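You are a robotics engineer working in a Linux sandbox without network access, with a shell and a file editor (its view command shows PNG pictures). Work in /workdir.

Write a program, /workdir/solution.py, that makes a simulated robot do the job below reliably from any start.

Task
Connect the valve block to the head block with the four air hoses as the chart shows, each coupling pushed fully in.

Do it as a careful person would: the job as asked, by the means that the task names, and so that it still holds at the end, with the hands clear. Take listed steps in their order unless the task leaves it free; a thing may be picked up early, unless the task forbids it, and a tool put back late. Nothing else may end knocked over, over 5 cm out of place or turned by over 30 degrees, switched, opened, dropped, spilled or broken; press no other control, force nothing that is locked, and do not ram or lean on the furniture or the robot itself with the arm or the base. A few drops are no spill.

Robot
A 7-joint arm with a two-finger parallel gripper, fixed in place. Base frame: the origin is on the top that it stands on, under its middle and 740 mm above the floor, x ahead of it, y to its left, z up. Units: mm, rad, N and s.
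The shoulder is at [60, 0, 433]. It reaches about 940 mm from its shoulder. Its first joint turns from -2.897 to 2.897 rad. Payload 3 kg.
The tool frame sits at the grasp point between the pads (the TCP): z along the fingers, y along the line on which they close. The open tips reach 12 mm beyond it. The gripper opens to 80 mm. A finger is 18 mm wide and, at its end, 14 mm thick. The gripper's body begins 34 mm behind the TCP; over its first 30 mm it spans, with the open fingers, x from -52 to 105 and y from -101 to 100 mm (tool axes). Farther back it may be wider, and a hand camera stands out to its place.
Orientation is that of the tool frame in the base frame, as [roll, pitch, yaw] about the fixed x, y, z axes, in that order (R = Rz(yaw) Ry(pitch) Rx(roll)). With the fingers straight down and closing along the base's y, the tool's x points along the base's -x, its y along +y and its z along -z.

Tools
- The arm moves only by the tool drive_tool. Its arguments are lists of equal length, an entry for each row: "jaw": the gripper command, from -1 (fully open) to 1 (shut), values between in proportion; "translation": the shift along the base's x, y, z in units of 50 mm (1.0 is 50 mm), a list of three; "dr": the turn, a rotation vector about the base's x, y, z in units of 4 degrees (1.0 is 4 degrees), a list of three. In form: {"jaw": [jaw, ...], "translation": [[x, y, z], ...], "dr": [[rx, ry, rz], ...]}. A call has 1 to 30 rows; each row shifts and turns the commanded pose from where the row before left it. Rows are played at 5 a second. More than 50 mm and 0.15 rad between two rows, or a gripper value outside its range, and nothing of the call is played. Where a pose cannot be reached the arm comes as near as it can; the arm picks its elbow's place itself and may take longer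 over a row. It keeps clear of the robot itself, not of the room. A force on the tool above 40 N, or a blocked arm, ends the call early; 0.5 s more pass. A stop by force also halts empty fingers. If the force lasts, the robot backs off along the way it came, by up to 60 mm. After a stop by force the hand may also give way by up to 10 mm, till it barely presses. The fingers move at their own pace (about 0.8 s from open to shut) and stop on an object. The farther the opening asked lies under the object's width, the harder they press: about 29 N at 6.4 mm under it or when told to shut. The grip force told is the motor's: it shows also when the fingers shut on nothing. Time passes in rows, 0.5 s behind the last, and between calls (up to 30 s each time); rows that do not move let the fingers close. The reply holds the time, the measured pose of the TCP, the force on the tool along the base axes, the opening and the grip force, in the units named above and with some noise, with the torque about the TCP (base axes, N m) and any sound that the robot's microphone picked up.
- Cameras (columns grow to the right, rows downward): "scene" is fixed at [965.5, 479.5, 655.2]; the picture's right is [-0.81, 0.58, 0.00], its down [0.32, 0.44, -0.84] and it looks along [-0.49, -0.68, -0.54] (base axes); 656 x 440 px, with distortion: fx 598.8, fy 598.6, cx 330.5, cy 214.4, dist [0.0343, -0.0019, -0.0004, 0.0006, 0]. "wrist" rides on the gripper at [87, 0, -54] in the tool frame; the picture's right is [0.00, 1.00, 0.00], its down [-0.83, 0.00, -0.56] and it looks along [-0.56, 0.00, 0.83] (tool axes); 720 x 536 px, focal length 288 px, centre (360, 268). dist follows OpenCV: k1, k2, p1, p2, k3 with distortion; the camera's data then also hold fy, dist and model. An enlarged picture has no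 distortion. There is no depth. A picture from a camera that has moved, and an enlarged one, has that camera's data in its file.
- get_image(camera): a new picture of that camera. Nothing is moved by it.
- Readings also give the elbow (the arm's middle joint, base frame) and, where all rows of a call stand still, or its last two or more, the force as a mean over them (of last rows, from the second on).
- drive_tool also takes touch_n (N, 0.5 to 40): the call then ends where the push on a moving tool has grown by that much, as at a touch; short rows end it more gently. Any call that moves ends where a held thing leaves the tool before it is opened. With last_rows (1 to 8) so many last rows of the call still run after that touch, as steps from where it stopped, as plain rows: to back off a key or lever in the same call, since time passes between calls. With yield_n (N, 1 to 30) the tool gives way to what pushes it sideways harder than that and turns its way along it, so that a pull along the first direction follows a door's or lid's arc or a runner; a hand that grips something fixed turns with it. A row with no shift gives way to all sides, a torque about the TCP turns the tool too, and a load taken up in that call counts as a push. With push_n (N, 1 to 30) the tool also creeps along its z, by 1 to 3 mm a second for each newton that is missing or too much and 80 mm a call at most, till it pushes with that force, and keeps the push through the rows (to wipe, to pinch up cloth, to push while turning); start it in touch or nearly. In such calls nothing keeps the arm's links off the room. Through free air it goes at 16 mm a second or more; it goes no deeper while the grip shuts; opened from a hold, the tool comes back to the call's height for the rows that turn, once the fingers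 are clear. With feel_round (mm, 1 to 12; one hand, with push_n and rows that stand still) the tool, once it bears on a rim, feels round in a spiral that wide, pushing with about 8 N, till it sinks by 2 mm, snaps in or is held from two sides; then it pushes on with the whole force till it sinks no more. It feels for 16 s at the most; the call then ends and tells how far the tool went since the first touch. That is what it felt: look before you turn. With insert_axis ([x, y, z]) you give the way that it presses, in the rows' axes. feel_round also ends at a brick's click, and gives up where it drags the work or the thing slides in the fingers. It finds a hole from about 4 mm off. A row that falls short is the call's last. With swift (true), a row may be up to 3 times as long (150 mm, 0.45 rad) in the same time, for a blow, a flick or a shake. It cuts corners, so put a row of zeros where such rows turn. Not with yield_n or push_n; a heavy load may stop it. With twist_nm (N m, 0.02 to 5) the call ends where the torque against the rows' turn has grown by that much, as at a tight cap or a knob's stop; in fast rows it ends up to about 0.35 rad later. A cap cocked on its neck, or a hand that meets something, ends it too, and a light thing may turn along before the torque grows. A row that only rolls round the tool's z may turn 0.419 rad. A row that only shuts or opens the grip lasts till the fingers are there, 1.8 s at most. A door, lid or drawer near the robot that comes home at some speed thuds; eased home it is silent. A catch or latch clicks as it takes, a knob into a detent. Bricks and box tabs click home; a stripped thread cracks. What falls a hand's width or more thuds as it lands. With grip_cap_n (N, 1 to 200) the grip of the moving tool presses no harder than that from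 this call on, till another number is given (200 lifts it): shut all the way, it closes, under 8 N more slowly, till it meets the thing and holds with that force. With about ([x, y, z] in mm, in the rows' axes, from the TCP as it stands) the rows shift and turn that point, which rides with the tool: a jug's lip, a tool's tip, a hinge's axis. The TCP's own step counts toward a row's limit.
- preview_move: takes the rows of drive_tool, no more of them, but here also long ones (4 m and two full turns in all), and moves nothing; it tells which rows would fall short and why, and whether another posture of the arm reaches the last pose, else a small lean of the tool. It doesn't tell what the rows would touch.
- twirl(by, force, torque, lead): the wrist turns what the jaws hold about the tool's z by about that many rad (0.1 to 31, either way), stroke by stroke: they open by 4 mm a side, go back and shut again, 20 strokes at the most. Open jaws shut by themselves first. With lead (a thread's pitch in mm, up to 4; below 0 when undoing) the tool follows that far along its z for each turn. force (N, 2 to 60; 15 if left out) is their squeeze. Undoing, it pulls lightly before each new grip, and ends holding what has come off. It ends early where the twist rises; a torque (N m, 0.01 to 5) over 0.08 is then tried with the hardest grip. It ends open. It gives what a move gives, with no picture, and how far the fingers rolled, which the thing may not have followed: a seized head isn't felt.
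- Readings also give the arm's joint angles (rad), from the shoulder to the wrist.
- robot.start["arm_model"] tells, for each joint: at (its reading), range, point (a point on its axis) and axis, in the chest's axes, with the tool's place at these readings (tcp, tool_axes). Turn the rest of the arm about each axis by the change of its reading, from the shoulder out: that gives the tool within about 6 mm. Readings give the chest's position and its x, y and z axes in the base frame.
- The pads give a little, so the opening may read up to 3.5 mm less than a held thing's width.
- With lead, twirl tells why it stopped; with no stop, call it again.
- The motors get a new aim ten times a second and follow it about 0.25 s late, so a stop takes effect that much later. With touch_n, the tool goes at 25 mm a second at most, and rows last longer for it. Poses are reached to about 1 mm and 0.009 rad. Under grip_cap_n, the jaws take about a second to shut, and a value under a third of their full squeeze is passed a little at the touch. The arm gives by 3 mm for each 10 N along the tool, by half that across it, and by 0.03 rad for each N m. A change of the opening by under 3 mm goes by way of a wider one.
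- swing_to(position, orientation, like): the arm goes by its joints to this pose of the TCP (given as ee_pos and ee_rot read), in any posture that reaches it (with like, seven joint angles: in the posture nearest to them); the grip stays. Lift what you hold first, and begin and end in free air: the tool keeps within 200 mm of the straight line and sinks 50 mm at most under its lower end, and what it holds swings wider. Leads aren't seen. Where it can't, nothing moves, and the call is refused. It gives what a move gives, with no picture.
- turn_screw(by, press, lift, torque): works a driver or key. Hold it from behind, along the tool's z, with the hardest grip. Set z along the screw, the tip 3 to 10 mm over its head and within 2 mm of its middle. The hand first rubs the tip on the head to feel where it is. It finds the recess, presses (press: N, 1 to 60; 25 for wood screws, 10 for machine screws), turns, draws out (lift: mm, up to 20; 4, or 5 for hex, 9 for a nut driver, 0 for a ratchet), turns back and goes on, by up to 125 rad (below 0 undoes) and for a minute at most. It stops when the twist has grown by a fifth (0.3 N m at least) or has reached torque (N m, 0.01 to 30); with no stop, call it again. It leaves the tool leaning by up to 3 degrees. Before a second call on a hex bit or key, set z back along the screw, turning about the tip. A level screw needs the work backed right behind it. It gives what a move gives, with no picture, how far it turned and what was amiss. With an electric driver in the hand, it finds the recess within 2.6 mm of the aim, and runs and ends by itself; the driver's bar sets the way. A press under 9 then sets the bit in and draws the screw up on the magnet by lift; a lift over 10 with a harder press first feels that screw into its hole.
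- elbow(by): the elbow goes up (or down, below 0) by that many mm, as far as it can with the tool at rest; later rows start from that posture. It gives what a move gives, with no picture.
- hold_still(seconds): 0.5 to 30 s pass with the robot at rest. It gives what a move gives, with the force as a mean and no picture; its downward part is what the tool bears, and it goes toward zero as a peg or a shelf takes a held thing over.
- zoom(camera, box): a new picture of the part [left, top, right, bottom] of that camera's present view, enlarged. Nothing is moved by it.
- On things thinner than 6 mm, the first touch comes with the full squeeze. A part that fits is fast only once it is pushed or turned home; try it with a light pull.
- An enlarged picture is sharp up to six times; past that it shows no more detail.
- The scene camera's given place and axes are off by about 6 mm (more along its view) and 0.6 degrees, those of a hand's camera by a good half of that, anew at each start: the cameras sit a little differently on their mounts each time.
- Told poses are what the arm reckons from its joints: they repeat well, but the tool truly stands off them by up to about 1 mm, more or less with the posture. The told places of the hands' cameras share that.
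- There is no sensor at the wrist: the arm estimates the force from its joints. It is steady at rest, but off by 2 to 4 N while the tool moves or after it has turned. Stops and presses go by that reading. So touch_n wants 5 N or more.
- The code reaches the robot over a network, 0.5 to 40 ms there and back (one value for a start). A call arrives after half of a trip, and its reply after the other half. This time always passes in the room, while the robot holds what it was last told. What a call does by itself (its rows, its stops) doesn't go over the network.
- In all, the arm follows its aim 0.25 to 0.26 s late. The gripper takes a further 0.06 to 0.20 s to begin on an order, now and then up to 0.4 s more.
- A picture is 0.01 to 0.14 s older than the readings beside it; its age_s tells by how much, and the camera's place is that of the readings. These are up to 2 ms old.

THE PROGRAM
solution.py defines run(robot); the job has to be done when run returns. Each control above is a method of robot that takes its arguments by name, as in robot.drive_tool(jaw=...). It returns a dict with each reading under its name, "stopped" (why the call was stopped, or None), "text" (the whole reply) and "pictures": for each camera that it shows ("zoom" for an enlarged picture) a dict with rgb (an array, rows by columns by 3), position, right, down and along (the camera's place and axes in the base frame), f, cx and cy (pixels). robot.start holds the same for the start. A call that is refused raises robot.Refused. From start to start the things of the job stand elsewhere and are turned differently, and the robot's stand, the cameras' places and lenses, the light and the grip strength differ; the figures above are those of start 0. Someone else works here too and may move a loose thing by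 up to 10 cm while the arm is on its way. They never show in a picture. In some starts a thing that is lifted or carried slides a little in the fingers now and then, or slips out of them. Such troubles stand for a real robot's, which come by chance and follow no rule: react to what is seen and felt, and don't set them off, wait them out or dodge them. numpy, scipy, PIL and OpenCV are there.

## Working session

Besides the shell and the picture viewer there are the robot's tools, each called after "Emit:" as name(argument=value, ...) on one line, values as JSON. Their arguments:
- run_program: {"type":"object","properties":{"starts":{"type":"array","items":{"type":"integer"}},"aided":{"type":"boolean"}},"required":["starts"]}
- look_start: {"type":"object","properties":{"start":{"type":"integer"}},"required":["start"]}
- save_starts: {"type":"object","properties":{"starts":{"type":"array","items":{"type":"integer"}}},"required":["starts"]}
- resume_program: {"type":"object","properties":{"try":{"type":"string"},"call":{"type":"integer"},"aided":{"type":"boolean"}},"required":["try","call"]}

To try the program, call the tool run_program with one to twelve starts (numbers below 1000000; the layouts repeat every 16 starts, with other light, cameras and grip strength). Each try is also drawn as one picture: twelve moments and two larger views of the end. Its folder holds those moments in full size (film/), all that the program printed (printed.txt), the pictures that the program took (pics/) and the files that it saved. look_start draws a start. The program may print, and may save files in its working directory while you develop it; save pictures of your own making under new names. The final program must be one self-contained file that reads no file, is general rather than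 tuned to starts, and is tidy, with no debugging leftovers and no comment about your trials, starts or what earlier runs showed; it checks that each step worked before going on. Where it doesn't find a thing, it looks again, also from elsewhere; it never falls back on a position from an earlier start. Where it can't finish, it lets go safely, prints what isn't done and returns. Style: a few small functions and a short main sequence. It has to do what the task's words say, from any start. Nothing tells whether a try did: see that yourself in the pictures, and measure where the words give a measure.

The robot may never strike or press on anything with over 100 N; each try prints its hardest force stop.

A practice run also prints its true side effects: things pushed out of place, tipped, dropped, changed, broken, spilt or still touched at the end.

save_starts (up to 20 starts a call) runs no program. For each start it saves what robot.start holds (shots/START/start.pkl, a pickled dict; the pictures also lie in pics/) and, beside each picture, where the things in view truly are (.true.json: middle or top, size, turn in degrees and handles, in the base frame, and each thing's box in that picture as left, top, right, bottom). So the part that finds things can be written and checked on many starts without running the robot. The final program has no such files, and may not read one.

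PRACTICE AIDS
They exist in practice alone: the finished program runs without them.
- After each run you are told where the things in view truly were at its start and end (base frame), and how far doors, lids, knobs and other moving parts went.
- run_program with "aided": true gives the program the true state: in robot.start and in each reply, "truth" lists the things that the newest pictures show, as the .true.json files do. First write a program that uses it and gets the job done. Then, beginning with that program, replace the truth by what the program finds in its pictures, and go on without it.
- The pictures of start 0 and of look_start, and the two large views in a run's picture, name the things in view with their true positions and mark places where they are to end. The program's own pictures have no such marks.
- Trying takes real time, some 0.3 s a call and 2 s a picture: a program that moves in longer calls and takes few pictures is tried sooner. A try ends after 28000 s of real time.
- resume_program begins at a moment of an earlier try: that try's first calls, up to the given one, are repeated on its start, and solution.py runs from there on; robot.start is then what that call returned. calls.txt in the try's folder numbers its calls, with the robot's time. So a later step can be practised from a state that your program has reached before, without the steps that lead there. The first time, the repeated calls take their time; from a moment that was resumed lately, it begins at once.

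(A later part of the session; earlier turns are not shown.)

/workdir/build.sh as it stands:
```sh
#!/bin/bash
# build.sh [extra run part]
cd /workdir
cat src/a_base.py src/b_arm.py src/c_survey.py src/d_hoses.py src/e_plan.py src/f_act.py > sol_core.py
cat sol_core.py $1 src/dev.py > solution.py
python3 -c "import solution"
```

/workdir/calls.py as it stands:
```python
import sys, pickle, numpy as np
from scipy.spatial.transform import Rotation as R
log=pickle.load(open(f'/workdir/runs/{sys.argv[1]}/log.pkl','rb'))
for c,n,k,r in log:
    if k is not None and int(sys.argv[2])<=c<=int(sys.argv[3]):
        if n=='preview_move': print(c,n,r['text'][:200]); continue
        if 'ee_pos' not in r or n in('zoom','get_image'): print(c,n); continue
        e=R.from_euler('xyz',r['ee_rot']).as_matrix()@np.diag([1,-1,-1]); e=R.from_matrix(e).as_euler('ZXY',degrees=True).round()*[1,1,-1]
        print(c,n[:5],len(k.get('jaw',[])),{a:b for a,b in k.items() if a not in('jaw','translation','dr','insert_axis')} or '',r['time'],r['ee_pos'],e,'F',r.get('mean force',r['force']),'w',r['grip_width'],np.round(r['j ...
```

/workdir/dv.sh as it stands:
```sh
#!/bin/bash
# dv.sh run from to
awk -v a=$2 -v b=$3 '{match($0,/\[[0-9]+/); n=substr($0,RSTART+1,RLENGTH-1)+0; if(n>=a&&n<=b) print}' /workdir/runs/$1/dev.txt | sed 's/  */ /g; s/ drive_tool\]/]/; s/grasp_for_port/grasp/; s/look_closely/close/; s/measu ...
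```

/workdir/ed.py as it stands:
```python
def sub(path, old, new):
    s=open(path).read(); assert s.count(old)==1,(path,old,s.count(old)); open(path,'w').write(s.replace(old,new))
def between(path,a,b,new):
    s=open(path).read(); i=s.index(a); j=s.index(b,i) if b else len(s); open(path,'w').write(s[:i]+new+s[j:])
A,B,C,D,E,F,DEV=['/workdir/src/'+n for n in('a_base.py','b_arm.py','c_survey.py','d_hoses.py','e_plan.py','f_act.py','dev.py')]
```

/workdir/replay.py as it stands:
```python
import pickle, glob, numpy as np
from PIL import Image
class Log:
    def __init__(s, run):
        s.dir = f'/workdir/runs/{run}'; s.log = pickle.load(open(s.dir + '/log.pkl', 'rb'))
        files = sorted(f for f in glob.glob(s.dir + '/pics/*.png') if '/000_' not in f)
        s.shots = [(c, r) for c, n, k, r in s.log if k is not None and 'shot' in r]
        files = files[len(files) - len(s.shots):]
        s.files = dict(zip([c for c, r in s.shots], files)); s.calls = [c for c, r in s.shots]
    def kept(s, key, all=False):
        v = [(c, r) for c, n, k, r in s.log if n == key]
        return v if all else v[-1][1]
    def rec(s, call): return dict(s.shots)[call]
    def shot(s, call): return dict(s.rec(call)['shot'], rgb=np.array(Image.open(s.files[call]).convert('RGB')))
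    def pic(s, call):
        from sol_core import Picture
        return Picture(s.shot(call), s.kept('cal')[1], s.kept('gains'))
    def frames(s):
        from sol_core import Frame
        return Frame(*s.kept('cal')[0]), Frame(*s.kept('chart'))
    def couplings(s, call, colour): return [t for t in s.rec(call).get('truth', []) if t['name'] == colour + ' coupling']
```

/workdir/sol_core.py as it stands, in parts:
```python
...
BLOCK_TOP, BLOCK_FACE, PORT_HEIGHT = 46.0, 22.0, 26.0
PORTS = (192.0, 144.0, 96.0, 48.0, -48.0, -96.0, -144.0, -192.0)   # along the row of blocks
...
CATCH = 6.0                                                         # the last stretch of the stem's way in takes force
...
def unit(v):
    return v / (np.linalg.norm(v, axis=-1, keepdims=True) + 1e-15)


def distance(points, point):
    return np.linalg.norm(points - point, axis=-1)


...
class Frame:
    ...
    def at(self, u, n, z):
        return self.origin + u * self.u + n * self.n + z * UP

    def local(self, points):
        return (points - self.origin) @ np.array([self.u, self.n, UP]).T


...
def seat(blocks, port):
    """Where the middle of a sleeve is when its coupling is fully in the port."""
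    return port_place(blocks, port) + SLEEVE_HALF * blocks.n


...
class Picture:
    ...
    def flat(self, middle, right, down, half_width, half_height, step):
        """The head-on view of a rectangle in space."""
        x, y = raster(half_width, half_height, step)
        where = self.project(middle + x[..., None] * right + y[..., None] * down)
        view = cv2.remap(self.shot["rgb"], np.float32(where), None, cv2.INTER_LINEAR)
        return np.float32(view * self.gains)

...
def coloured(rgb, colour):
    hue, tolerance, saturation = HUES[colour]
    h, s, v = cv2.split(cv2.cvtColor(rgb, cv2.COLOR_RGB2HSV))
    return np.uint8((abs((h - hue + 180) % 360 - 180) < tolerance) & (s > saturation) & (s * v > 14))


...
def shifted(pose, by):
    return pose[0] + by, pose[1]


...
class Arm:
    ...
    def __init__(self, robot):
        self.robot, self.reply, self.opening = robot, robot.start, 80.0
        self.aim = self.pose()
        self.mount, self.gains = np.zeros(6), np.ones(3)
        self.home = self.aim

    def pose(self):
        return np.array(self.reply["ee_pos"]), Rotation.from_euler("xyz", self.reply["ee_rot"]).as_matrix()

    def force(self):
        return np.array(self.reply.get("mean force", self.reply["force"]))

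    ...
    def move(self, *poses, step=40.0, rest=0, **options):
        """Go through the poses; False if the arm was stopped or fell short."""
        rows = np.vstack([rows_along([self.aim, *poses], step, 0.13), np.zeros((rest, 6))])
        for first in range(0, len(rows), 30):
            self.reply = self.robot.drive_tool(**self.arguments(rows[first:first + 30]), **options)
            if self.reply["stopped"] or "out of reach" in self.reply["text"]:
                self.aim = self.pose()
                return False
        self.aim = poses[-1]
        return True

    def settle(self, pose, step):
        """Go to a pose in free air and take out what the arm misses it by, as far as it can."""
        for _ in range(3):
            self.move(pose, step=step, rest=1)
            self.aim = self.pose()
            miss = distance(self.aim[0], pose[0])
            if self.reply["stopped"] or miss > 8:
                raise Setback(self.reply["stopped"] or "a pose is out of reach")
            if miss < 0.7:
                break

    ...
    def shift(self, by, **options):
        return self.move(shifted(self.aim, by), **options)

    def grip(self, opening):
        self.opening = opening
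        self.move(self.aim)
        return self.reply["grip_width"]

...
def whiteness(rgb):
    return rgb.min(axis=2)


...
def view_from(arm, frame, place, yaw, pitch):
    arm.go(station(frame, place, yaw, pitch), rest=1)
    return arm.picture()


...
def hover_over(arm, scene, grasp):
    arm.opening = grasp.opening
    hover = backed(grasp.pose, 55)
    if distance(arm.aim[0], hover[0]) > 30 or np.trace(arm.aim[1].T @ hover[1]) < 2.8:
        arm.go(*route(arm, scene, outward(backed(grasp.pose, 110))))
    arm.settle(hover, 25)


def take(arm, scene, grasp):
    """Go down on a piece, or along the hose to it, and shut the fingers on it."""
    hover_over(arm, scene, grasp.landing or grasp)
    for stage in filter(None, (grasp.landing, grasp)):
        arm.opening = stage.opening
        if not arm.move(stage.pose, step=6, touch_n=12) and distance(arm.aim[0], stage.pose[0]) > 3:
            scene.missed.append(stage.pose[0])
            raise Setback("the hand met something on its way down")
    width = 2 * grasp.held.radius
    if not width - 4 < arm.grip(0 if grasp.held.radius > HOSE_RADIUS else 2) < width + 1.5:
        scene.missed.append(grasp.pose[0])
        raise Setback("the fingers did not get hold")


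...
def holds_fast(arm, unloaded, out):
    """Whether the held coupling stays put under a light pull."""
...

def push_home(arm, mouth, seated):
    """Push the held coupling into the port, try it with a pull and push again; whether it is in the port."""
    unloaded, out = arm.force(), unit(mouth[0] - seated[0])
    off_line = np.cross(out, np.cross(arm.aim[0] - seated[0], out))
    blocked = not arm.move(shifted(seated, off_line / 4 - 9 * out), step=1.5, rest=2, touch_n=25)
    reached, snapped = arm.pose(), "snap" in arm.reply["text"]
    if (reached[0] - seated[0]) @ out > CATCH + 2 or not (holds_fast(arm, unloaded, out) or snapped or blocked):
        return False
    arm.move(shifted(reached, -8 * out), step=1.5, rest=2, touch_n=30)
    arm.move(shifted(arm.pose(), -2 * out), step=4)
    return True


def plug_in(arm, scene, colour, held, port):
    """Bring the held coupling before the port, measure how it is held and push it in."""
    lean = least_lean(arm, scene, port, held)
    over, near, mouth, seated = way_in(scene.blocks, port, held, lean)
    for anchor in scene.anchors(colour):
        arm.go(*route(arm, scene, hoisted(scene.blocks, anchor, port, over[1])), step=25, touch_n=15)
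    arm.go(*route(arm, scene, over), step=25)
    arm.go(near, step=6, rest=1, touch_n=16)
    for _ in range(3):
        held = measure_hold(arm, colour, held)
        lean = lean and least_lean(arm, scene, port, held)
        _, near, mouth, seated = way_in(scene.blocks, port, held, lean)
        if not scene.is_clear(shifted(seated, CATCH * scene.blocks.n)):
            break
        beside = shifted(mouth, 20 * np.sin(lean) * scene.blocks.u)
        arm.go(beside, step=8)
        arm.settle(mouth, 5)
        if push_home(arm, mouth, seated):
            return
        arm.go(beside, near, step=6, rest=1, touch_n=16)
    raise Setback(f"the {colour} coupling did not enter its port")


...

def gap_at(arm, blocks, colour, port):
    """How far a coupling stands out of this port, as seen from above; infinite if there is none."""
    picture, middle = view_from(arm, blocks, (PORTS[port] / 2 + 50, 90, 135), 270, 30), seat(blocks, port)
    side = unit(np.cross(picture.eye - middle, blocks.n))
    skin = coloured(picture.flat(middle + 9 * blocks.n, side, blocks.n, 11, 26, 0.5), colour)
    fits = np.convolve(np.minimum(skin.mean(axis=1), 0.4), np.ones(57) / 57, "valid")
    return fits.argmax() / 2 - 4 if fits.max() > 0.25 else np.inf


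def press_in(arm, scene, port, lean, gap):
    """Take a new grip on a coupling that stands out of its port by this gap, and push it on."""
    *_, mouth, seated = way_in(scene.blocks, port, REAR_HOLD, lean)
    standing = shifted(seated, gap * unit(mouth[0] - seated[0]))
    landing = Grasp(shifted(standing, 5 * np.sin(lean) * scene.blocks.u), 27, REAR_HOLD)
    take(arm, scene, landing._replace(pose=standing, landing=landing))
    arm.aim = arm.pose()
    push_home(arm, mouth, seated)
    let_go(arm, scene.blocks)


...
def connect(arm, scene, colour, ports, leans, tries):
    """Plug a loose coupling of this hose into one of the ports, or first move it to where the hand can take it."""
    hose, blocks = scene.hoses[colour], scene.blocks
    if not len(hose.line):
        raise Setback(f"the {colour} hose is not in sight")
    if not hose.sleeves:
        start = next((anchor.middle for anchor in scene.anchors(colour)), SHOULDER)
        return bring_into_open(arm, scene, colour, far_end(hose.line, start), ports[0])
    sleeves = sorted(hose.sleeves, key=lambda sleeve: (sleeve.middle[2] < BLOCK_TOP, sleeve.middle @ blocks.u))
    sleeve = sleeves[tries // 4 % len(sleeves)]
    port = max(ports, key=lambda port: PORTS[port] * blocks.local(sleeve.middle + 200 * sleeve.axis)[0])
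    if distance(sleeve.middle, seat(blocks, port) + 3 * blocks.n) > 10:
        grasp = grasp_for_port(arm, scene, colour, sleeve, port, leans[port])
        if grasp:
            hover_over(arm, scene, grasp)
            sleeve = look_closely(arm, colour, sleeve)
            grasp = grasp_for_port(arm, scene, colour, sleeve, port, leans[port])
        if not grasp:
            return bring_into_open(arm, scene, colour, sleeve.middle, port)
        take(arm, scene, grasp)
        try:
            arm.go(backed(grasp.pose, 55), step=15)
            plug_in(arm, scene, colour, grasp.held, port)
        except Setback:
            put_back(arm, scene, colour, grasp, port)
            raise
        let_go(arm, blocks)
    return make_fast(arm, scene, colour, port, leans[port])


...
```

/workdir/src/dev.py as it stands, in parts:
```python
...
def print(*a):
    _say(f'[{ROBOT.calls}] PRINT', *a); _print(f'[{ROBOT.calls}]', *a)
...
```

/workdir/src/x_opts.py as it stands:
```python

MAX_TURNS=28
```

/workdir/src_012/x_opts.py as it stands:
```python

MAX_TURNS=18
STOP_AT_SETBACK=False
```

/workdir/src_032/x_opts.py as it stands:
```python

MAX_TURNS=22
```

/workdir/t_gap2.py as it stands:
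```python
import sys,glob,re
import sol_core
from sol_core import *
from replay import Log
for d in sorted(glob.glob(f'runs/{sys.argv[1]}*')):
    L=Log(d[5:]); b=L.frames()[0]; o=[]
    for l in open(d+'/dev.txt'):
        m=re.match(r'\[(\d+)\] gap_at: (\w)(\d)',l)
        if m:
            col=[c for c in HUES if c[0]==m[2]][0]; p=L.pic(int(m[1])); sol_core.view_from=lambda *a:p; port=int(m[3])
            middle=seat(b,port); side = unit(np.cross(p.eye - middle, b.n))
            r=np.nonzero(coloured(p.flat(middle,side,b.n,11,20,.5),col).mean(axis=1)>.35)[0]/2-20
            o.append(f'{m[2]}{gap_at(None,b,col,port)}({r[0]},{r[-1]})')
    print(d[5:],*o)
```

Emit:
run_program(starts=[93,109,125,95,86,94,83,89,80,85], aided=true)

```text
start 93: the program ran to its end; ended at 711 s after 475 calls; force stops 0; side effects: none; picture: runs/036_start93/film.png
truly, at the start (base frame, mm): red hose middle [490.0, -168.0, 4.0]; red coupling middle [758.0, -160.0, 8.0], turned 94.0 degrees; red coupling middle [223.0, -146.0, 8.0], turned 80.0 degrees; blue hose middle [355.0, -258.0, 4.0]; blue coupling middle [589.0, -265.0, 8.0], turned 88.0 degrees; blue coupling middle [121.0, -249.0, 8.0], turned 88.0 degrees; yellow hose middle [495.0, -18.0, 4.0]; yellow coupling middle [743.0, -30.0, 8.0], turned 87.0 degrees; yellow coupling middle [246.0, -6.0, 8.0], turned 87.0 degrees; green hose middle [304.0, -197.0, 4.0]; green coupling middle [517.0, -218.0, 8.0], turned 84.0 degrees; green coupling middle [91.0, -173.0, 8.0], turned 85.0 degrees; hose chart middle [423.0, -418.0, 133.0], turned -179.0 degrees; pack of hose clips middle [-15.0, -500.0, 20.0], turned 174.0 degrees
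truly, at the end (base frame, mm): red hose middle [404.0, 62.0, 13.0]; red coupling middle [572.0, -53.0, 26.0], turned 1.0 degrees; red coupling middle [236.0, -53.0, 26.0], turned 179.0 degrees; blue hose middle [425.0, 65.0, 18.0]; blue coupling middle [524.0, -53.0, 26.0], turned 0.0 degrees; blue coupling middle [332.0, -53.0, 26.0], turned -180.0 degrees; yellow hose middle [335.0, 60.0, 12.0]; yellow coupling middle [476.0, -53.0, 26.0], turned 1.0 degrees; yellow coupling middle [188.0, -50.0, 26.0], turned 179.0 degrees; green hose middle [359.0, 58.0, 18.0]; green coupling middle [428.0, -53.0, 26.0], turned 0.0 degrees; green coupling middle [284.0, -53.0, 26.0], turned -180.0 degrees; hose chart middle [423.0, -418.0, 133.0], turned -179.0 degrees
[475] All four hoses are connected.

start 109: the program ran to its end; ended at 701 s after 482 calls; force stops 0; side effects: none; picture: runs/036_start109/film.png
truly, at the start (base frame, mm): red hose middle [490.0, -168.0, 4.0]; red coupling middle [758.0, -160.0, 8.0], turned 94.0 degrees; red coupling middle [223.0, -146.0, 8.0], turned 80.0 degrees; blue hose middle [355.0, -258.0, 4.0]; blue coupling middle [589.0, -265.0, 8.0], turned 88.0 degrees; blue coupling middle [121.0, -249.0, 8.0], turned 88.0 degrees; yellow hose middle [495.0, -18.0, 4.0]; yellow coupling middle [743.0, -30.0, 8.0], turned 87.0 degrees; yellow coupling middle [246.0, -6.0, 8.0], turned 87.0 degrees; green hose middle [304.0, -197.0, 4.0]; green coupling middle [517.0, -218.0, 8.0], turned 84.0 degrees; green coupling middle [91.0, -173.0, 8.0], turned 85.0 degrees; hose chart middle [423.0, -418.0, 133.0], turned -179.0 degrees
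truly, at the end (base frame, mm): red hose middle [403.0, 63.0, 14.0]; red coupling middle [572.0, -53.0, 26.0], turned 1.0 degrees; red coupling middle [236.0, -53.0, 26.0], turned 180.0 degrees; blue hose middle [426.0, 65.0, 19.0]; blue coupling middle [524.0, -53.0, 26.0], turned 0.0 degrees; blue coupling middle [332.0, -53.0, 26.0], turned -180.0 degrees; yellow hose middle [336.0, 61.0, 12.0]; yellow coupling middle [476.0, -53.0, 26.0], turned 0.0 degrees; yellow coupling middle [188.0, -48.0, 26.0], turned 179.0 degrees; green hose middle [357.0, 58.0, 18.0]; green coupling middle [428.0, -53.0, 26.0], turned 0.0 degrees; green coupling middle [284.0, -53.0, 26.0], turned -180.0 degrees; hose chart middle [423.0, -418.0, 133.0], turned -179.0 degrees
[347] Trying again: stopped in row 4: the held thing left the tool; the commanded pose is now the measured one
[482] All four hoses are connected.

start 125: the program ran to its end; ended at 677 s after 455 calls; force stops 0; side effects: none; picture: runs/036_start125/film.png
truly, at the start (base frame, mm): red hose middle [490.0, -168.0, 4.0]; red coupling middle [758.0, -160.0, 8.0], turned 94.0 degrees; red coupling middle [223.0, -146.0, 8.0], turned 80.0 degrees; blue hose middle [355.0, -258.0, 4.0]; blue coupling middle [589.0, -265.0, 8.0], turned 88.0 degrees; yellow hose middle [495.0, -18.0, 4.0]; yellow coupling middle [743.0, -30.0, 8.0], turned 87.0 degrees; yellow coupling middle [246.0, -6.0, 8.0], turned 87.0 degrees; green hose middle [304.0, -197.0, 4.0]; green coupling middle [517.0, -218.0, 8.0], turned 84.0 degrees
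truly, at the end (base frame, mm): red hose middle [403.0, 62.0, 13.0]; red coupling middle [572.0, -53.0, 26.0], turned 1.0 degrees; red coupling middle [236.0, -53.0, 26.0], turned 180.0 degrees; blue hose middle [425.0, 65.0, 18.0]; blue coupling middle [524.0, -53.0, 26.0], turned 1.0 degrees; blue coupling middle [332.0, -53.0, 26.0], turned -180.0 degrees; yellow hose middle [335.0, 61.0, 13.0]; yellow coupling middle [476.0, -53.0, 26.0], turned 1.0 degrees; green hose middle [358.0, 58.0, 19.0]; green coupling middle [428.0, -53.0, 26.0], turned 0.0 degrees; green coupling middle [284.0, -53.0, 26.0], turned -180.0 degrees; hose chart middle [423.0, -418.0, 133.0], turned -179.0 degrees
[455] All four hoses are connected.

start 95: the program ran to its end; ended at 764 s after 489 calls; force stops 0; side effects: none; picture: runs/036_start95/film.png
truly, at the start (base frame, mm): red hose middle [466.0, 175.0, 6.0]; red coupling middle [657.0, 363.0, 8.0], turned 130.0 degrees; red coupling middle [274.0, -10.0, 12.0], turned 137.0 degrees; blue hose middle [486.0, 75.0, 4.0]; blue coupling middle [646.0, 245.0, 8.0], turned 137.0 degrees; blue coupling middle [324.0, -94.0, 8.0], turned 137.0 degrees; yellow hose middle [376.0, 171.0, 4.0]; yellow coupling middle [566.0, 333.0, 8.0], turned 131.0 degrees; yellow coupling middle [188.0, 9.0, 8.0], turned 131.0 degrees; green hose middle [380.0, 71.0, 8.0]; green coupling middle [574.0, 142.0, 9.0], turned 88.0 degrees; green coupling middle [207.0, -52.0, 9.0], turned 120.0 degrees
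truly, at the end (base frame, mm): red hose middle [281.0, 367.0, 12.0]; red coupling middle [477.0, 402.0, 26.0], turned 45.0 degrees; red coupling middle [240.0, 165.0, 26.0], turned -135.0 degrees; blue hose middle [294.0, 384.0, 20.0]; blue coupling middle [443.0, 368.0, 26.0], turned -134.0 degrees; blue coupling middle [307.0, 232.0, 26.0], turned 46.0 degrees; yellow hose middle [231.0, 314.0, 13.0]; yellow coupling middle [409.0, 334.0, 26.0], turned 45.0 degrees; yellow coupling middle [206.0, 131.0, 26.0], turned -137.0 degrees; green hose middle [260.0, 338.0, 21.0]; green coupling middle [376.0, 301.0, 26.0], turned -136.0 degrees; green coupling middle [274.0, 199.0, 26.0], turned 44.0 degrees; hose chart middle [591.0, -21.0, 133.0], turned -138.0 degrees
[52] Trying again: the hand met something on its way down
[489] All four hoses are connected.

start 86: the program ran to its end; ended at 738 s after 443 calls; force stops 0; side effects: none; picture: runs/036_start86/film.png
truly, at the start (base frame, mm): red hose middle [485.0, -174.0, 4.0]; red coupling middle [754.0, -171.0, 8.0], turned 90.0 degrees; red coupling middle [216.0, -174.0, 8.0], turned 90.0 degrees; blue hose middle [431.0, -254.0, 6.0]; blue coupling middle [660.0, -303.0, 8.0], turned 77.0 degrees; blue coupling middle [200.0, -216.0, 8.0], turned 83.0 degrees; yellow hose middle [581.0, -275.0, 4.0]; yellow coupling middle [830.0, -270.0, 8.0], turned 90.0 degrees; yellow coupling middle [332.0, -282.0, 8.0], turned 91.0 degrees; green hose middle [511.0, -219.0, 4.0]; green coupling middle [725.0, -225.0, 8.0], turned 88.0 degrees; green coupling middle [297.0, -210.0, 8.0], turned 88.0 degrees; hose chart middle [493.0, -418.0, 133.0], turned -179.0 degrees; pack of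 hose clips middle [85.0, -500.0, 20.0], turned 174.0 degrees
truly, at the end (base frame, mm): red hose middle [509.0, 61.0, 11.0]; red coupling middle [672.0, -53.0, 26.0], turned 1.0 degrees; red coupling middle [336.0, -53.0, 26.0], turned -180.0 degrees; blue hose middle [527.0, 64.0, 16.0]; blue coupling middle [624.0, -53.0, 26.0], turned 0.0 degrees; blue coupling middle [432.0, -53.0, 26.0], turned -179.0 degrees; yellow hose middle [430.0, 60.0, 21.0]; yellow coupling middle [576.0, -53.0, 26.0], turned -180.0 degrees; yellow coupling middle [288.0, -53.0, 26.0], turned 0.0 degrees; green hose middle [456.0, 58.0, 14.0]; green coupling middle [528.0, -53.0, 26.0], turned 0.0 degrees; green coupling middle [384.0, -53.0, 26.0], turned -179.0 degrees; hose chart middle [493.0, -418.0, 133.0], turned -179.0 degrees
[256] Trying again: the fingers did not get hold
[443] All four hoses are connected.

start 94: the program ran to its end; ended at 686 s after 416 calls; force stops 0; side effects: none; picture: runs/036_start94/film.png
truly, at the start (base frame, mm): red hose middle [463.0, -136.0, 6.0]; red coupling middle [724.0, -192.0, 8.0], turned -110.0 degrees; red coupling middle [196.0, -128.0, 9.0], turned -87.0 degrees; blue hose middle [438.0, -285.0, 4.0]; blue coupling middle [672.0, -289.0, 8.0], turned 89.0 degrees; blue coupling middle [205.0, -279.0, 8.0], turned 89.0 degrees; yellow hose middle [555.0, -156.0, 4.0]; yellow coupling middle [803.0, -146.0, 8.0], turned 91.0 degrees; yellow coupling middle [308.0, -145.0, 8.0], turned 79.0 degrees; green hose middle [479.0, -229.0, 4.0]; green coupling middle [693.0, -222.0, 8.0], turned 91.0 degrees; green coupling middle [265.0, -232.0, 8.0], turned 91.0 degrees; hose chart middle [516.0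, -438.0, 133.0], turned -174.0 degrees
truly, at the end (base frame, mm): red hose middle [505.0, 63.0, 15.0]; red coupling middle [672.0, -53.0, 26.0], turned -180.0 degrees; red coupling middle [336.0, -53.0, 26.0], turned 0.0 degrees; blue hose middle [524.0, 65.0, 21.0]; blue coupling middle [624.0, -53.0, 26.0], turned 0.0 degrees; blue coupling middle [432.0, -53.0, 26.0], turned -179.0 degrees; yellow hose middle [437.0, 59.0, 15.0]; yellow coupling middle [576.0, -53.0, 26.0], turned 0.0 degrees; yellow coupling middle [288.0, -53.0, 26.0], turned 180.0 degrees; green hose middle [457.0, 58.0, 18.0]; green coupling middle [528.0, -53.0, 26.0], turned -1.0 degrees; green coupling middle [384.0, -53.0, 26.0], turned -179.0 degrees; hose chart middle [516.0, -438.0, 133.0], turned -174.0 degrees
[37] Trying again: there is no room to take the red hose
[416] All four hoses are connected.

start 83: the program ran to its end; ended at 678 s after 424 calls; force stops 0; side effects: none; picture: runs/036_start83/film.png
truly, at the start (base frame, mm): red hose middle [439.0, 426.0, 4.0]; red coupling middle [590.0, 647.0, 8.0], turned 150.0 degrees; red coupling middle [257.0, 230.0, 8.0], turned 132.0 degrees; blue hose middle [471.0, 328.0, 4.0]; blue coupling middle [619.0, 509.0, 8.0], turned 140.0 degrees; blue coupling middle [321.0, 149.0, 8.0], turned 140.0 degrees; yellow hose middle [328.0, 360.0, 4.0]; yellow coupling middle [525.0, 506.0, 8.0], turned 119.0 degrees; green hose middle [379.0, 273.0, 4.0]; green coupling middle [525.0, 429.0, 8.0], turned 136.0 degrees; green coupling middle [230.0, 120.0, 8.0], turned 136.0 degrees; hose chart middle [589.0, 230.0, 133.0], turned -134.0 degrees; pack of hose clips middle [308.0, -187.0, 20.0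], turned -141.0 degrees
truly, at the end (base frame, mm): red hose middle [211.0, 509.0, 13.0]; red coupling middle [406.0, 544.0, 26.0], turned 46.0 degrees; red coupling middle [169.0, 306.0, 26.0], turned -135.0 degrees; blue hose middle [220.0, 523.0, 19.0]; blue coupling middle [373.0, 510.0, 26.0], turned 44.0 degrees; blue coupling middle [237.0, 374.0, 26.0], turned -135.0 degrees; yellow hose middle [154.0, 451.0, 14.0]; yellow coupling middle [338.0, 476.0, 26.0], turned -134.0 degrees; yellow coupling middle [135.0, 272.0, 26.0], turned 45.0 degrees; green hose middle [174.0, 469.0, 17.0]; green coupling middle [304.0, 442.0, 26.0], turned 45.0 degrees; green coupling middle [203.0, 340.0, 26.0], turned -134.0 degrees; hose chart middle [589.0, 230.0, 133.0], turned -134.0 degrees
[424] All four hoses are connected.

start 89: the program ran to its end; ended at 744 s after 484 calls; force stops 0; side effects: none; picture: runs/036_start89/film.png
truly, at the start (base frame, mm): red hose middle [425.0, 188.0, 4.0]; red coupling middle [600.0, 393.0, 8.0], turned 139.0 degrees; red coupling middle [255.0, -19.0, 8.0], turned 144.0 degrees; blue hose middle [638.0, 177.0, 4.0]; blue coupling middle [825.0, 318.0, 8.0], turned 127.0 degrees; blue coupling middle [451.0, 37.0, 8.0], turned 127.0 degrees; yellow hose middle [382.0, 349.0, 4.0]; yellow coupling middle [557.0, 526.0, 8.0], turned 135.0 degrees; yellow coupling middle [208.0, 171.0, 8.0], turned 135.0 degrees; green hose middle [381.0, 100.0, 6.0]; green coupling middle [555.0, 222.0, 8.0], turned 130.0 degrees; hose chart middle [642.0, 7.0, 133.0], turned -136.0 degrees
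truly, at the end (base frame, mm): red hose middle [280.0, 367.0, 13.0]; red coupling middle [477.0, 402.0, 26.0], turned 46.0 degrees; red coupling middle [240.0, 165.0, 26.0], turned -135.0 degrees; blue hose middle [289.0, 381.0, 19.0]; blue coupling middle [443.0, 368.0, 26.0], turned 46.0 degrees; blue coupling middle [308.0, 233.0, 26.0], turned -135.0 degrees; yellow hose middle [230.0, 313.0, 12.0]; yellow coupling middle [409.0, 334.0, 26.0], turned 46.0 degrees; yellow coupling middle [206.0, 131.0, 26.0], turned -136.0 degrees; green hose middle [247.0, 329.0, 18.0]; green coupling middle [375.0, 301.0, 26.0], turned 45.0 degrees; green coupling middle [274.0, 199.0, 26.0], turned -135.0 degrees; hose chart middle [642.0, 7.0, 133.0], turned -136.0 degrees
[484] All four hoses are connected.

start 80: the program ran to its end; ended at 713 s after 444 calls; force stops 0; side effects: none; picture: runs/036_start80/film.png
truly, at the start (base frame, mm): red hose middle [468.0, -189.0, 4.0]; red coupling middle [736.0, -179.0, 8.0], turned 92.0 degrees; red coupling middle [199.0, -196.0, 8.0], turned 92.0 degrees; blue hose middle [540.0, -284.0, 4.0]; blue coupling middle [774.0, -296.0, 8.0], turned 87.0 degrees; blue coupling middle [307.0, -269.0, 8.0], turned 87.0 degrees; yellow hose middle [435.0, -147.0, 4.0]; yellow coupling middle [684.0, -139.0, 8.0], turned 92.0 degrees; yellow coupling middle [186.0, -155.0, 8.0], turned 92.0 degrees; green hose middle [418.0, -231.0, 4.0]; green coupling middle [632.0, -229.0, 8.0], turned 90.0 degrees; green coupling middle [204.0, -229.0, 8.0], turned 90.0 degrees; hose chart middle [377.0, -429.0, 133.0], turned -174.0 degrees; pack of hose clips middle [35.0, -500.0, 20.0], turned 174.0 degrees
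truly, at the end (base frame, mm): red hose middle [456.0, 63.0, 13.0]; red coupling middle [622.0, -53.0, 26.0], turned 1.0 degrees; red coupling middle [286.0, -53.0, 26.0], turned 180.0 degrees; blue hose middle [474.0, 65.0, 18.0]; blue coupling middle [574.0, -53.0, 26.0], turned 1.0 degrees; blue coupling middle [382.0, -53.0, 26.0], turned -180.0 degrees; yellow hose middle [389.0, 57.0, 13.0]; yellow coupling middle [526.0, -53.0, 26.0], turned 1.0 degrees; yellow coupling middle [238.0, -53.0, 26.0], turned 180.0 degrees; green hose middle [406.0, 58.0, 17.0]; green coupling middle [478.0, -53.0, 26.0], turned 0.0 degrees; green coupling middle [334.0, -53.0, 26.0], turned -180.0 degrees; hose chart middle [377.0, -429.0, 133.0], turned -174.0 degrees
[444] All four hoses are connected.

start 85: the program ran to its end; ended at 593 s after 387 calls; force stops 0; side effects: none; picture: runs/036_start85/film.png
truly, at the start (base frame, mm): red hose middle [604.0, -78.0, 4.0]; red coupling middle [872.0, -63.0, 8.0], turned 93.0 degrees; red coupling middle [335.0, -91.0, 8.0], turned 93.0 degrees; blue hose middle [536.0, -174.0, 4.0]; blue coupling middle [769.0, -193.0, 8.0], turned 85.0 degrees; blue coupling middle [303.0, -153.0, 8.0], turned 85.0 degrees; yellow hose middle [454.0, 100.0, 4.0]; yellow coupling middle [699.0, 60.0, 8.0], turned 85.0 degrees; yellow coupling middle [219.0, 176.0, 8.0], turned 63.0 degrees; green hose middle [414.0, -134.0, 4.0]; green coupling middle [628.0, -142.0, 8.0], turned 87.0 degrees; green coupling middle [200.0, -122.0, 8.0], turned 87.0 degrees
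truly, at the end (base frame, mm): red hose middle [509.0, 161.0, 12.0]; red coupling middle [672.0, 47.0, 26.0], turned 1.0 degrees; red coupling middle [336.0, 47.0, 26.0], turned -180.0 degrees; blue hose middle [524.0, 165.0, 18.0]; blue coupling middle [624.0, 47.0, 26.0], turned 1.0 degrees; blue coupling middle [432.0, 47.0, 26.0], turned -180.0 degrees; yellow hose middle [434.0, 159.0, 12.0]; yellow coupling middle [576.0, 47.0, 26.0], turned 1.0 degrees; yellow coupling middle [288.0, 47.0, 26.0], turned 180.0 degrees; green hose middle [457.0, 158.0, 17.0]; green coupling middle [528.0, 47.0, 26.0], turned 0.0 degrees; green coupling middle [384.0, 47.0, 26.0], turned -179.0 degrees; hose chart middle [410.0, -316.0, 133.0], turned 180.0 degrees
[387] All four hoses are connected.
```

```bash
cd /workdir && cat > track.py <<'EOF'
import sys
from sol_core import *
from replay import Log
port=int(sys.argv[1])
for run in sys.argv[2:]:
    L=Log(run); b=L.frames()[0]; last=None; o=[]
    for c in L.calls:
        for t in L.rec(c).get('truth',[]):
            if 'coupling' in t['name'] and distance(seat(b,port),t['centre'])<12:
                v=b.local(np.array(t['centre']))[1].round(1)
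                if v!=last: o.append(f'{c}:{v}'); last=v
    print(run,*o)
EOF
python3 track.py 7 036_start93 036_start109 036_start125 034_start77 033_start61 032_start45;  python3 push.py 036_start93 036_start109 036_start125 | grep p7; for r in 036_start93 036_start109 036_start125; do ./dv.sh $r 85 165 100 | grep -v REACH| grep -v over:; done; python3 calls.py 036_start109 90 102 | cut -c1-140
```

```text
036_start93 123:35.7
036_start109 102:37.7
036_start125 103:37.6
034_start77 104:33.8
033_start61 104:38.7 128:33.7
032_start45 101:39.7 125:34.7
start93 115 p7 ---- T | 0.0 F-4 | -0.0 F-9 | -3.1 F22 | -3.4 F7  => 35.7
start109 92 p7 ---- T | 0.0 F2 | 2.2 F1 | 2.2 F1 | 2.2 F1 | -8.1 F15 | -9.0 F19  => 37.7
start125 95 p7 ---- T | 0.0 F-2 | 0.3 F-11 | -1.2 F27 | -1.2 F7  => 37.6
[95] least_lean: 7 41
[99] hold: [9.3 11.7] 7.5 truth [11.6 0.2 12.2] tilt 85
[110] least_lean: 7 41
 [115] stopped in row 13: touch
[123] gap_at: y7 1.5
[134] grasp: yellow 2 [5. 6.1] -0.0 open 27
[139] close: 217,152,9 h349 p0 err [0.4 0.9 1.2] 0 tilt 90
[140] grasp: yellow 2 [5. 5.] -0.2 open 27
[151] hold: [3.7 3.5] -1.9 truth [5.9 -0.2 4.1] tilt 92
 [154] heard: snap
[163] gap_at: y2 0.5
[87] least_lean: 7 41
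 [92] stopped in row 12: touch
[102] gap_at: y7 2.5
[114] grasp: yellow 2 [5. 6.1] -0.0 open 27
[119] close: 215,112,9 h341 p0 err [0.8 -0.6 0.7] -0 tilt 90
[120] grasp: yellow 2 [5. 5.5] -0.2 open 27
[131] hold: [3.1 5.4] 0.4 truth [3.8 -0.4 5.5] tilt 90
 [134] heard: snap
[143] gap_at: y2 1.0
[154] grasp: red 6 none
[155] clearing_move: [-108. -65. 13.] lift 50 to [-40. -71. 13.]
[90] least_lean: 7 42
 [95] stopped in row 13: touch
[103] gap_at: y7 2.5
[116] grasp: yellow 2 [5. 6.1] -0.0 open 27
[121] close: 214,114,9 h342 p0 err [-0. 1.4 0.8] -1 tilt 90
[122] grasp: yellow 2 [5. 5.3] -0.2 open 27
[133] hold: [3.4 5.5] 0.1 truth [6.4 0. 5.3] tilt 90
 [137] heard: snap
[146] gap_at: y2 0.0
[157] grasp: red 6 none
[158] clearing_move: [-108. -67. 13.] lift 50 to [-50. -81. 13.]
90 drive 2  76.9 [201.6, -22.2, 36.3] [-91. -41.  -0.] F [-1.0, 0.4, -1.6] w 14.8 
91 drive 2  77.7 [201.6, -22.2, 36.3] [-91. -41.  -0.] F [-1.3, 0.6, -1.6] w 14.8 
92 drive 19 {'touch_n': 25} 80.5 [200.2, -31.4, 35.9] [-90. -41.  -1.] F [-0.7, 2.4, 0.1] w 14.8 
93 drive 4  81.8 [199.9, -29.2, 35.6] [-91. -41.   0.] F [-0.97, 1.35, 0.44] w 14.8 
94 drive 4  83.2 [199.9, -29.2, 35.6] [-91. -41.   0.] F [-0.9, 1.38, 0.33] w 14.8 
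95 drive 4  84.5 [199.9, -29.2, 35.6] [-91. -41.   0.] F [-0.42, 1.63, -0.07] w 14.4 
96 drive 12 {'touch_n': 30} 87.4 [197.1, -39.5, 35.7] [-91. -41.   0.] F [-3.6, 15.5, 5.63] w 14.4 
97 drive 1  88.1 [196.8, -40.4, 35.9] [-90. -41.   0.] F [0.7, 19.7, 1.4] w 14.4 
98 drive 1  90.0 [196.7, -40.4, 35.8] [-90. -41.   1.] F [0.16, 0.21, 0.41] w 26.6 
99 drive 2 {'touch_n': 15} 93.4 [243.9, -45.1, 89.9] [-91. -41.   1.] F [-1.4, -1.6, 0.1] w 26.6 
100 drive 1  94.7 [243.8, -45.1, 89.8] [-91. -41.   1.] F [-1.3, -2.14, 0.02] w 80.2 
101 drive 8  96.9 [363.5, 0.4, 134.3] [-91.  -0.  30.] F [-2.3, -0.5, -0.1] w 80.2 
102 get_image
```

```bash
cd /workdir && cat > t_gap.py <<'EOF'
import sys
from sol_core import *
from replay import Log
ims=[]
for run,call,port,col in (('036_start93',123,7,'yellow'),('036_start109',102,7,'yellow'),('036_start125',103,7,'yellow'),('036_start109',143,2,'yellow')):
    L=Log(run); b=L.frames()[0]
    p=L.pic(call); m=seat(b,port); side=unit(np.cross(p.eye-m,b.n))
    v=p.flat(m+8*b.n,side,b.n,16,30,0.2)
    ims.append(np.uint8((v*1.3).clip(0,255)))
    ims.append(np.dstack([coloured(v,col)*255]*3))
from PIL import Image
im=np.hstack(ims); im[[45,185],::4]=(255,0,0)
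Image.fromarray(im).save('v/m.png')
EOF
python3 t_gap.py; python3 t_gap2.py 036
```

```text
036_start109 y2.5(-10.5,20.0) y1.0(-12.0,17.0) r-1.0(-14.0,14.0) r2.0(-11.0,17.5) g-0.5(-13.5,14.5) g1.0(-12.0,16.0) b0.0(-12.5,15.0) b0.5(-12.0,15.0)
036_start125 y2.5(-10.5,20.0) y0.0(-13.0,16.0) r-0.5(-13.5,14.5) r0.0(-13.0,15.0) g0.0(-13.0,14.5) g0.0(-12.5,14.5) b-1.0(-13.5,14.0) b0.0(-12.5,14.5)
036_start80 y0.0(-13.0,16.0) y0.0(-13.5,15.5) r-0.5(-13.5,14.5) r-0.5(-13.5,14.5) g0.0(-13.0,15.0) g-0.5(-13.0,14.5) b0.0(-13.0,14.5) b-0.5(-13.0,14.0)
036_start83 y-0.5(-13.5,15.0) y-0.5(-14.0,15.5) r-0.5(-13.5,14.0) r-1.0(-14.0,14.5) g-1.0(-14.0,14.0) g-0.5(-13.5,14.5) b-0.5(-13.5,14.0) b-0.5(-13.5,14.0)
036_start85 y0.0(-13.0,16.0) y0.0(-13.0,15.5) r0.0(-12.5,15.0) r0.0(-13.0,15.0) g0.0(-13.0,15.0) g0.0(-13.0,15.0) b0.0(-13.0,14.5) b-0.5(-13.0,14.5)
036_start86 r0.0(-13.0,15.0) r0.0(-13.0,15.0) g0.0(-13.0,14.5) g0.0(-13.0,14.5) b0.0(-13.0,14.0) b0.0(-13.0,14.0) y0.0(-13.0,15.5) y-0.5(-13.5,15.5)
036_start89 y-0.5(-13.5,15.5) y-0.5(-13.5,15.5) r-1.0(-14.0,14.0) r-0.5(-13.5,15.0) g-0.5(-13.5,14.5) g0.0(-13.0,15.0) b-0.5(-13.5,14.0) b-0.5(-13.0,14.5)
036_start93 y1.5(-11.5,19.0) y0.5(-12.5,16.0) r0.0(-13.0,15.0) r0.0(-13.0,15.0) g0.0(-13.0,15.0) g0.0(-13.0,15.0) b0.0(-12.5,15.0) b0.0(-12.5,14.5)
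036_start94 r-0.5(-13.5,14.5) r-0.5(-13.5,14.5) y0.0(-13.0,15.5) y0.0(-13.0,16.0) g-0.5(-13.5,14.5) g0.0(-13.0,14.5) b-0.5(-13.5,14.0) b-0.5(-13.0,14.5)
036_start95 y0.0(-13.0,16.5) y0.0(-13.0,16.0) r0.0(-13.0,15.0) r0.0(-13.0,15.0) g0.5(-12.5,15.5) g0.0(-13.0,15.0) b-0.5(-13.5,14.5) b-0.5(-13.0,14.0)
```

View /workdir/v/m.png

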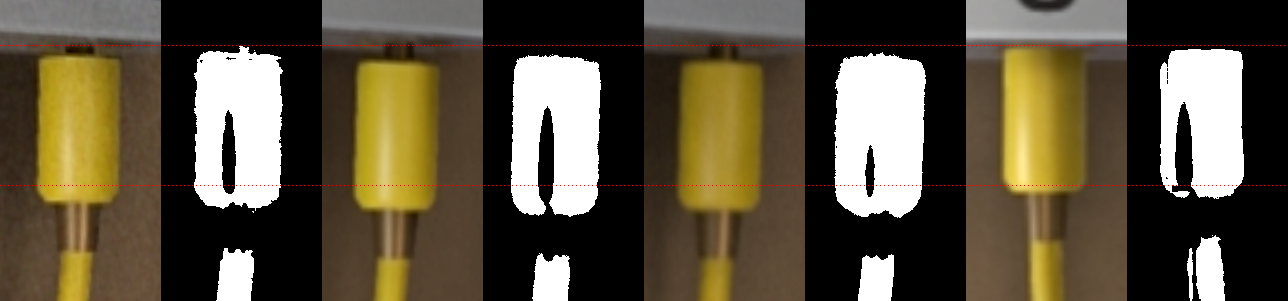

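```bash
cd /workdir && python3 - <<'EOF'
from ed import *
between(F,'def gap_at','def press_in','''def gap_at(arm, blocks, colour, port):
    """How far a coupling stands out of this port, from its sleeve's rear end and the block's edge."""
    picture, middle = view_from(arm, blocks, (PORTS[port] / 2 + 50, 90, 135), 270, 30), seat(blocks, port)
    side = unit(np.cross(picture.eye - middle, blocks.n))
    skin = coloured(picture.flat(middle + 20 * blocks.n, side, blocks.n, 9, 15, 0.25), colour).mean(axis=1)
    label = whiteness(picture.flat(blocks.at(PORTS[port], BLOCK_FACE, BLOCK_TOP), blocks.u, blocks.n, 20, 5, 0.25))
    if skin[:20].mean() < 0.3:
        return np.inf
    return 5 + 0.25 * (steepest_fall(skin, 20) - steepest_fall(np.median(label, axis=1), 3))


''')
sub(F,'def gap_at','''def steepest_fall(profile, span):
    """Where a profile falls most within this span, counted from its middle."""
    falls = np.convolve(profile, np.repeat([-1, 1], span), "valid")
    return falls.argmax() - (len(falls) - 1) / 2


def gap_at''')
EOF
./build.sh src/x_opts.py; sed -i "s/{gap_at(None,b,col,port)}({r\[0\]},{r\[-1\]})/{gap_at(None,b,col,port):.1f}/" t_gap2.py; python3 t_gap2.py 036; python3 t_gap2.py 035
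```

```text
036_start109 y6.5 y1.2 r0.2 r0.5 g0.2 g0.2 b0.0 b-0.5
036_start125 y5.8 y1.0 r0.2 r0.2 g0.0 g-0.2 b-0.2 b-0.2
036_start80 y1.2 y1.5 r0.0 r0.5 g0.0 g0.2 b-0.2 b-0.2
036_start83 y1.0 y1.2 r-0.2 r0.2 g0.0 g0.2 b0.0 b0.0
036_start85 y1.2 y1.2 r0.2 r0.2 g0.5 g0.0 b0.0 b-0.2
036_start86 r0.0 r0.0 g0.0 g0.0 b-0.2 b-0.8 y0.8 y1.0
036_start89 y1.0 y1.2 r0.0 r0.2 g0.2 g0.2 b0.0 b0.0
036_start93 y4.0 y1.2 r0.2 r0.2 g0.2 g0.0 b0.0 b-0.2
036_start94 r0.0 r0.0 y1.0 y1.2 g0.0 g0.0 b0.0 b0.0
036_start95 y1.5 y1.0 r0.0 r0.0 g0.2 g0.0 b0.0 b-0.2
035_start54 r0.2 r0.2 g0.5 g0.5 b0.2 b0.2 y-0.2 y1.0
035_start56 r0.5 r0.5 y1.0 y1.0 b0.5 b0.2 g0.5 g0.5
035_start70 r0.5 r0.2 g0.5 g0.5 b0.2 b0.0 y1.0 y1.0
035_start88 r0.5 r0.5 y1.0 y1.0 b0.2 b0.0 g0.2 g0.2
035_start91 y1.0 y1.0 r0.2 r0.2 b0.0 b0.0 g0.2 g0.2
035_start93 y5.0 y6.0 y6.0 y5.5 y6.0 y6.2 y5.0 y4.8 y1.0 r0.5 r0.8 g0.8 g0.8 b0.5 b0.5
```

```bash
cd /workdir && python3 - <<'EOF'
from ed import *
between(F,'    skin = coloured(picture.flat(middle + 20','def press_in','''    rear = picture.flat(middle + 20 * blocks.n, side, blocks.n, 9, 15, 0.25)
    label = picture.flat(blocks.at(PORTS[port], BLOCK_FACE, BLOCK_TOP), blocks.u, blocks.n, 20, 5, 0.25)
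    skin = coloured(rear, colour) * np.ptp(rear, axis=2)
    if np.mean(skin[:20] > 0) < 0.3:
        return np.inf
    return 5.5 + 0.25 * (steepest_fall(skin.mean(axis=1), 20) - steepest_fall(np.median(whiteness(label), axis=1), 3))


''')
between(F,'def push_home','def plug_in','''def push_home(arm, mouth, seated):
    """Push the held coupling into the port and release it; False, with the hold kept, if it did not go in."""
    unloaded, out = arm.force(), unit(mouth[0] - seated[0])
    off_line = np.cross(out, np.cross(arm.aim[0] - seated[0], out))
    blocked = not arm.move(shifted(seated, off_line / 4 - 9 * out), step=1.5, rest=2, touch_n=25)
    reached = arm.pose()
    if (reached[0] - seated[0]) @ out > CATCH + 2 or not (arm.heard_snap or holds_fast(arm, unloaded, out) or blocked):
        return False
    if arm.reply["grip_width"] > 12:
        arm.move(shifted(reached, -8 * out), step=1.5, rest=2, touch_n=20 if arm.heard_snap else 30)
    arm.move(shifted(arm.pose(), -out), step=4)
    arm.grip(27)
    arm.shift(3 * out)
    return True


''')
sub(B,"""        self.home = self.aim
""","""        self.home, self.heard_snap = self.aim, False
""")
sub(B,"""            if self.reply["stopped"] or "out of reach\"""","""            self.heard_snap |= "snap" in self.reply["text"]
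            if self.reply["stopped"] or "out of reach\"""")
sub(F,"""    for _ in range(3):
        gap = gap_at(arm, scene.blocks, colour, port)
        if gap < 2.7:
""","""    for tolerance in (1.4, 1.8, 2.2):
        gap = gap_at(arm, scene.blocks, colour, port)
        if gap < tolerance + arm.heard_snap:
""")
sub(F,"""    hover_over(arm, scene, grasp.landing or grasp)
""","""    hover_over(arm, scene, grasp.landing or grasp)
""")
sub(F,"""    hose, blocks = scene.hoses[colour], scene.blocks
    if not len(hose.line):""","""    hose, blocks, arm.heard_snap = scene.hoses[colour], scene.blocks, False
    if not len(hose.line):""")
sub(DEV,"r > 2.7","r > 1.4")
EOF
./build.sh src/x_opts.py; python3 t_gap2.py 036; python3 t_gap2.py 035_start[5-8]
```

```text
036_start109 y6.2 y1.2 r0.8 r1.0 g0.5 g0.8 b0.2 b0.0
036_start125 y5.8 y1.0 r0.5 r0.5 g0.2 g0.0 b0.0 b0.2
036_start80 y1.2 y1.5 r0.5 r0.8 g0.5 g0.5 b0.2 b0.2
036_start83 y1.0 y1.2 r0.2 r0.5 g0.5 g0.8 b0.5 b0.2
036_start85 y1.2 y1.2 r0.5 r0.5 g0.8 g0.2 b0.5 b0.2
036_start86 r0.5 r0.5 g0.2 g0.2 b0.0 b-0.2 y1.0 y0.8
036_start89 y1.2 y1.5 r0.5 r0.8 g0.8 g0.8 b0.5 b0.5
036_start93 y4.0 y1.5 r0.8 r0.8 g0.8 g0.5 b0.5 b0.2
036_start94 r0.5 r0.5 y1.2 y1.2 g0.5 g0.5 b0.5 b0.5
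036_start95 y1.5 y1.0 r0.5 r0.5 g0.5 g0.5 b0.5 b0.2
035_start54 r0.8 r0.8 g0.8 g0.8 b0.5 b0.8 y0.0 y1.2
035_start56 r1.0 r1.0 y1.0 y1.2 b1.0 b0.8 g1.0 g1.0
035_start70 r1.0 r0.8 g0.8 g1.0 b0.8 b0.2 y1.2 y1.2
035_start88 r0.8 r1.0 y1.0 y1.2 b0.5 b0.5 g0.5 g0.8
```

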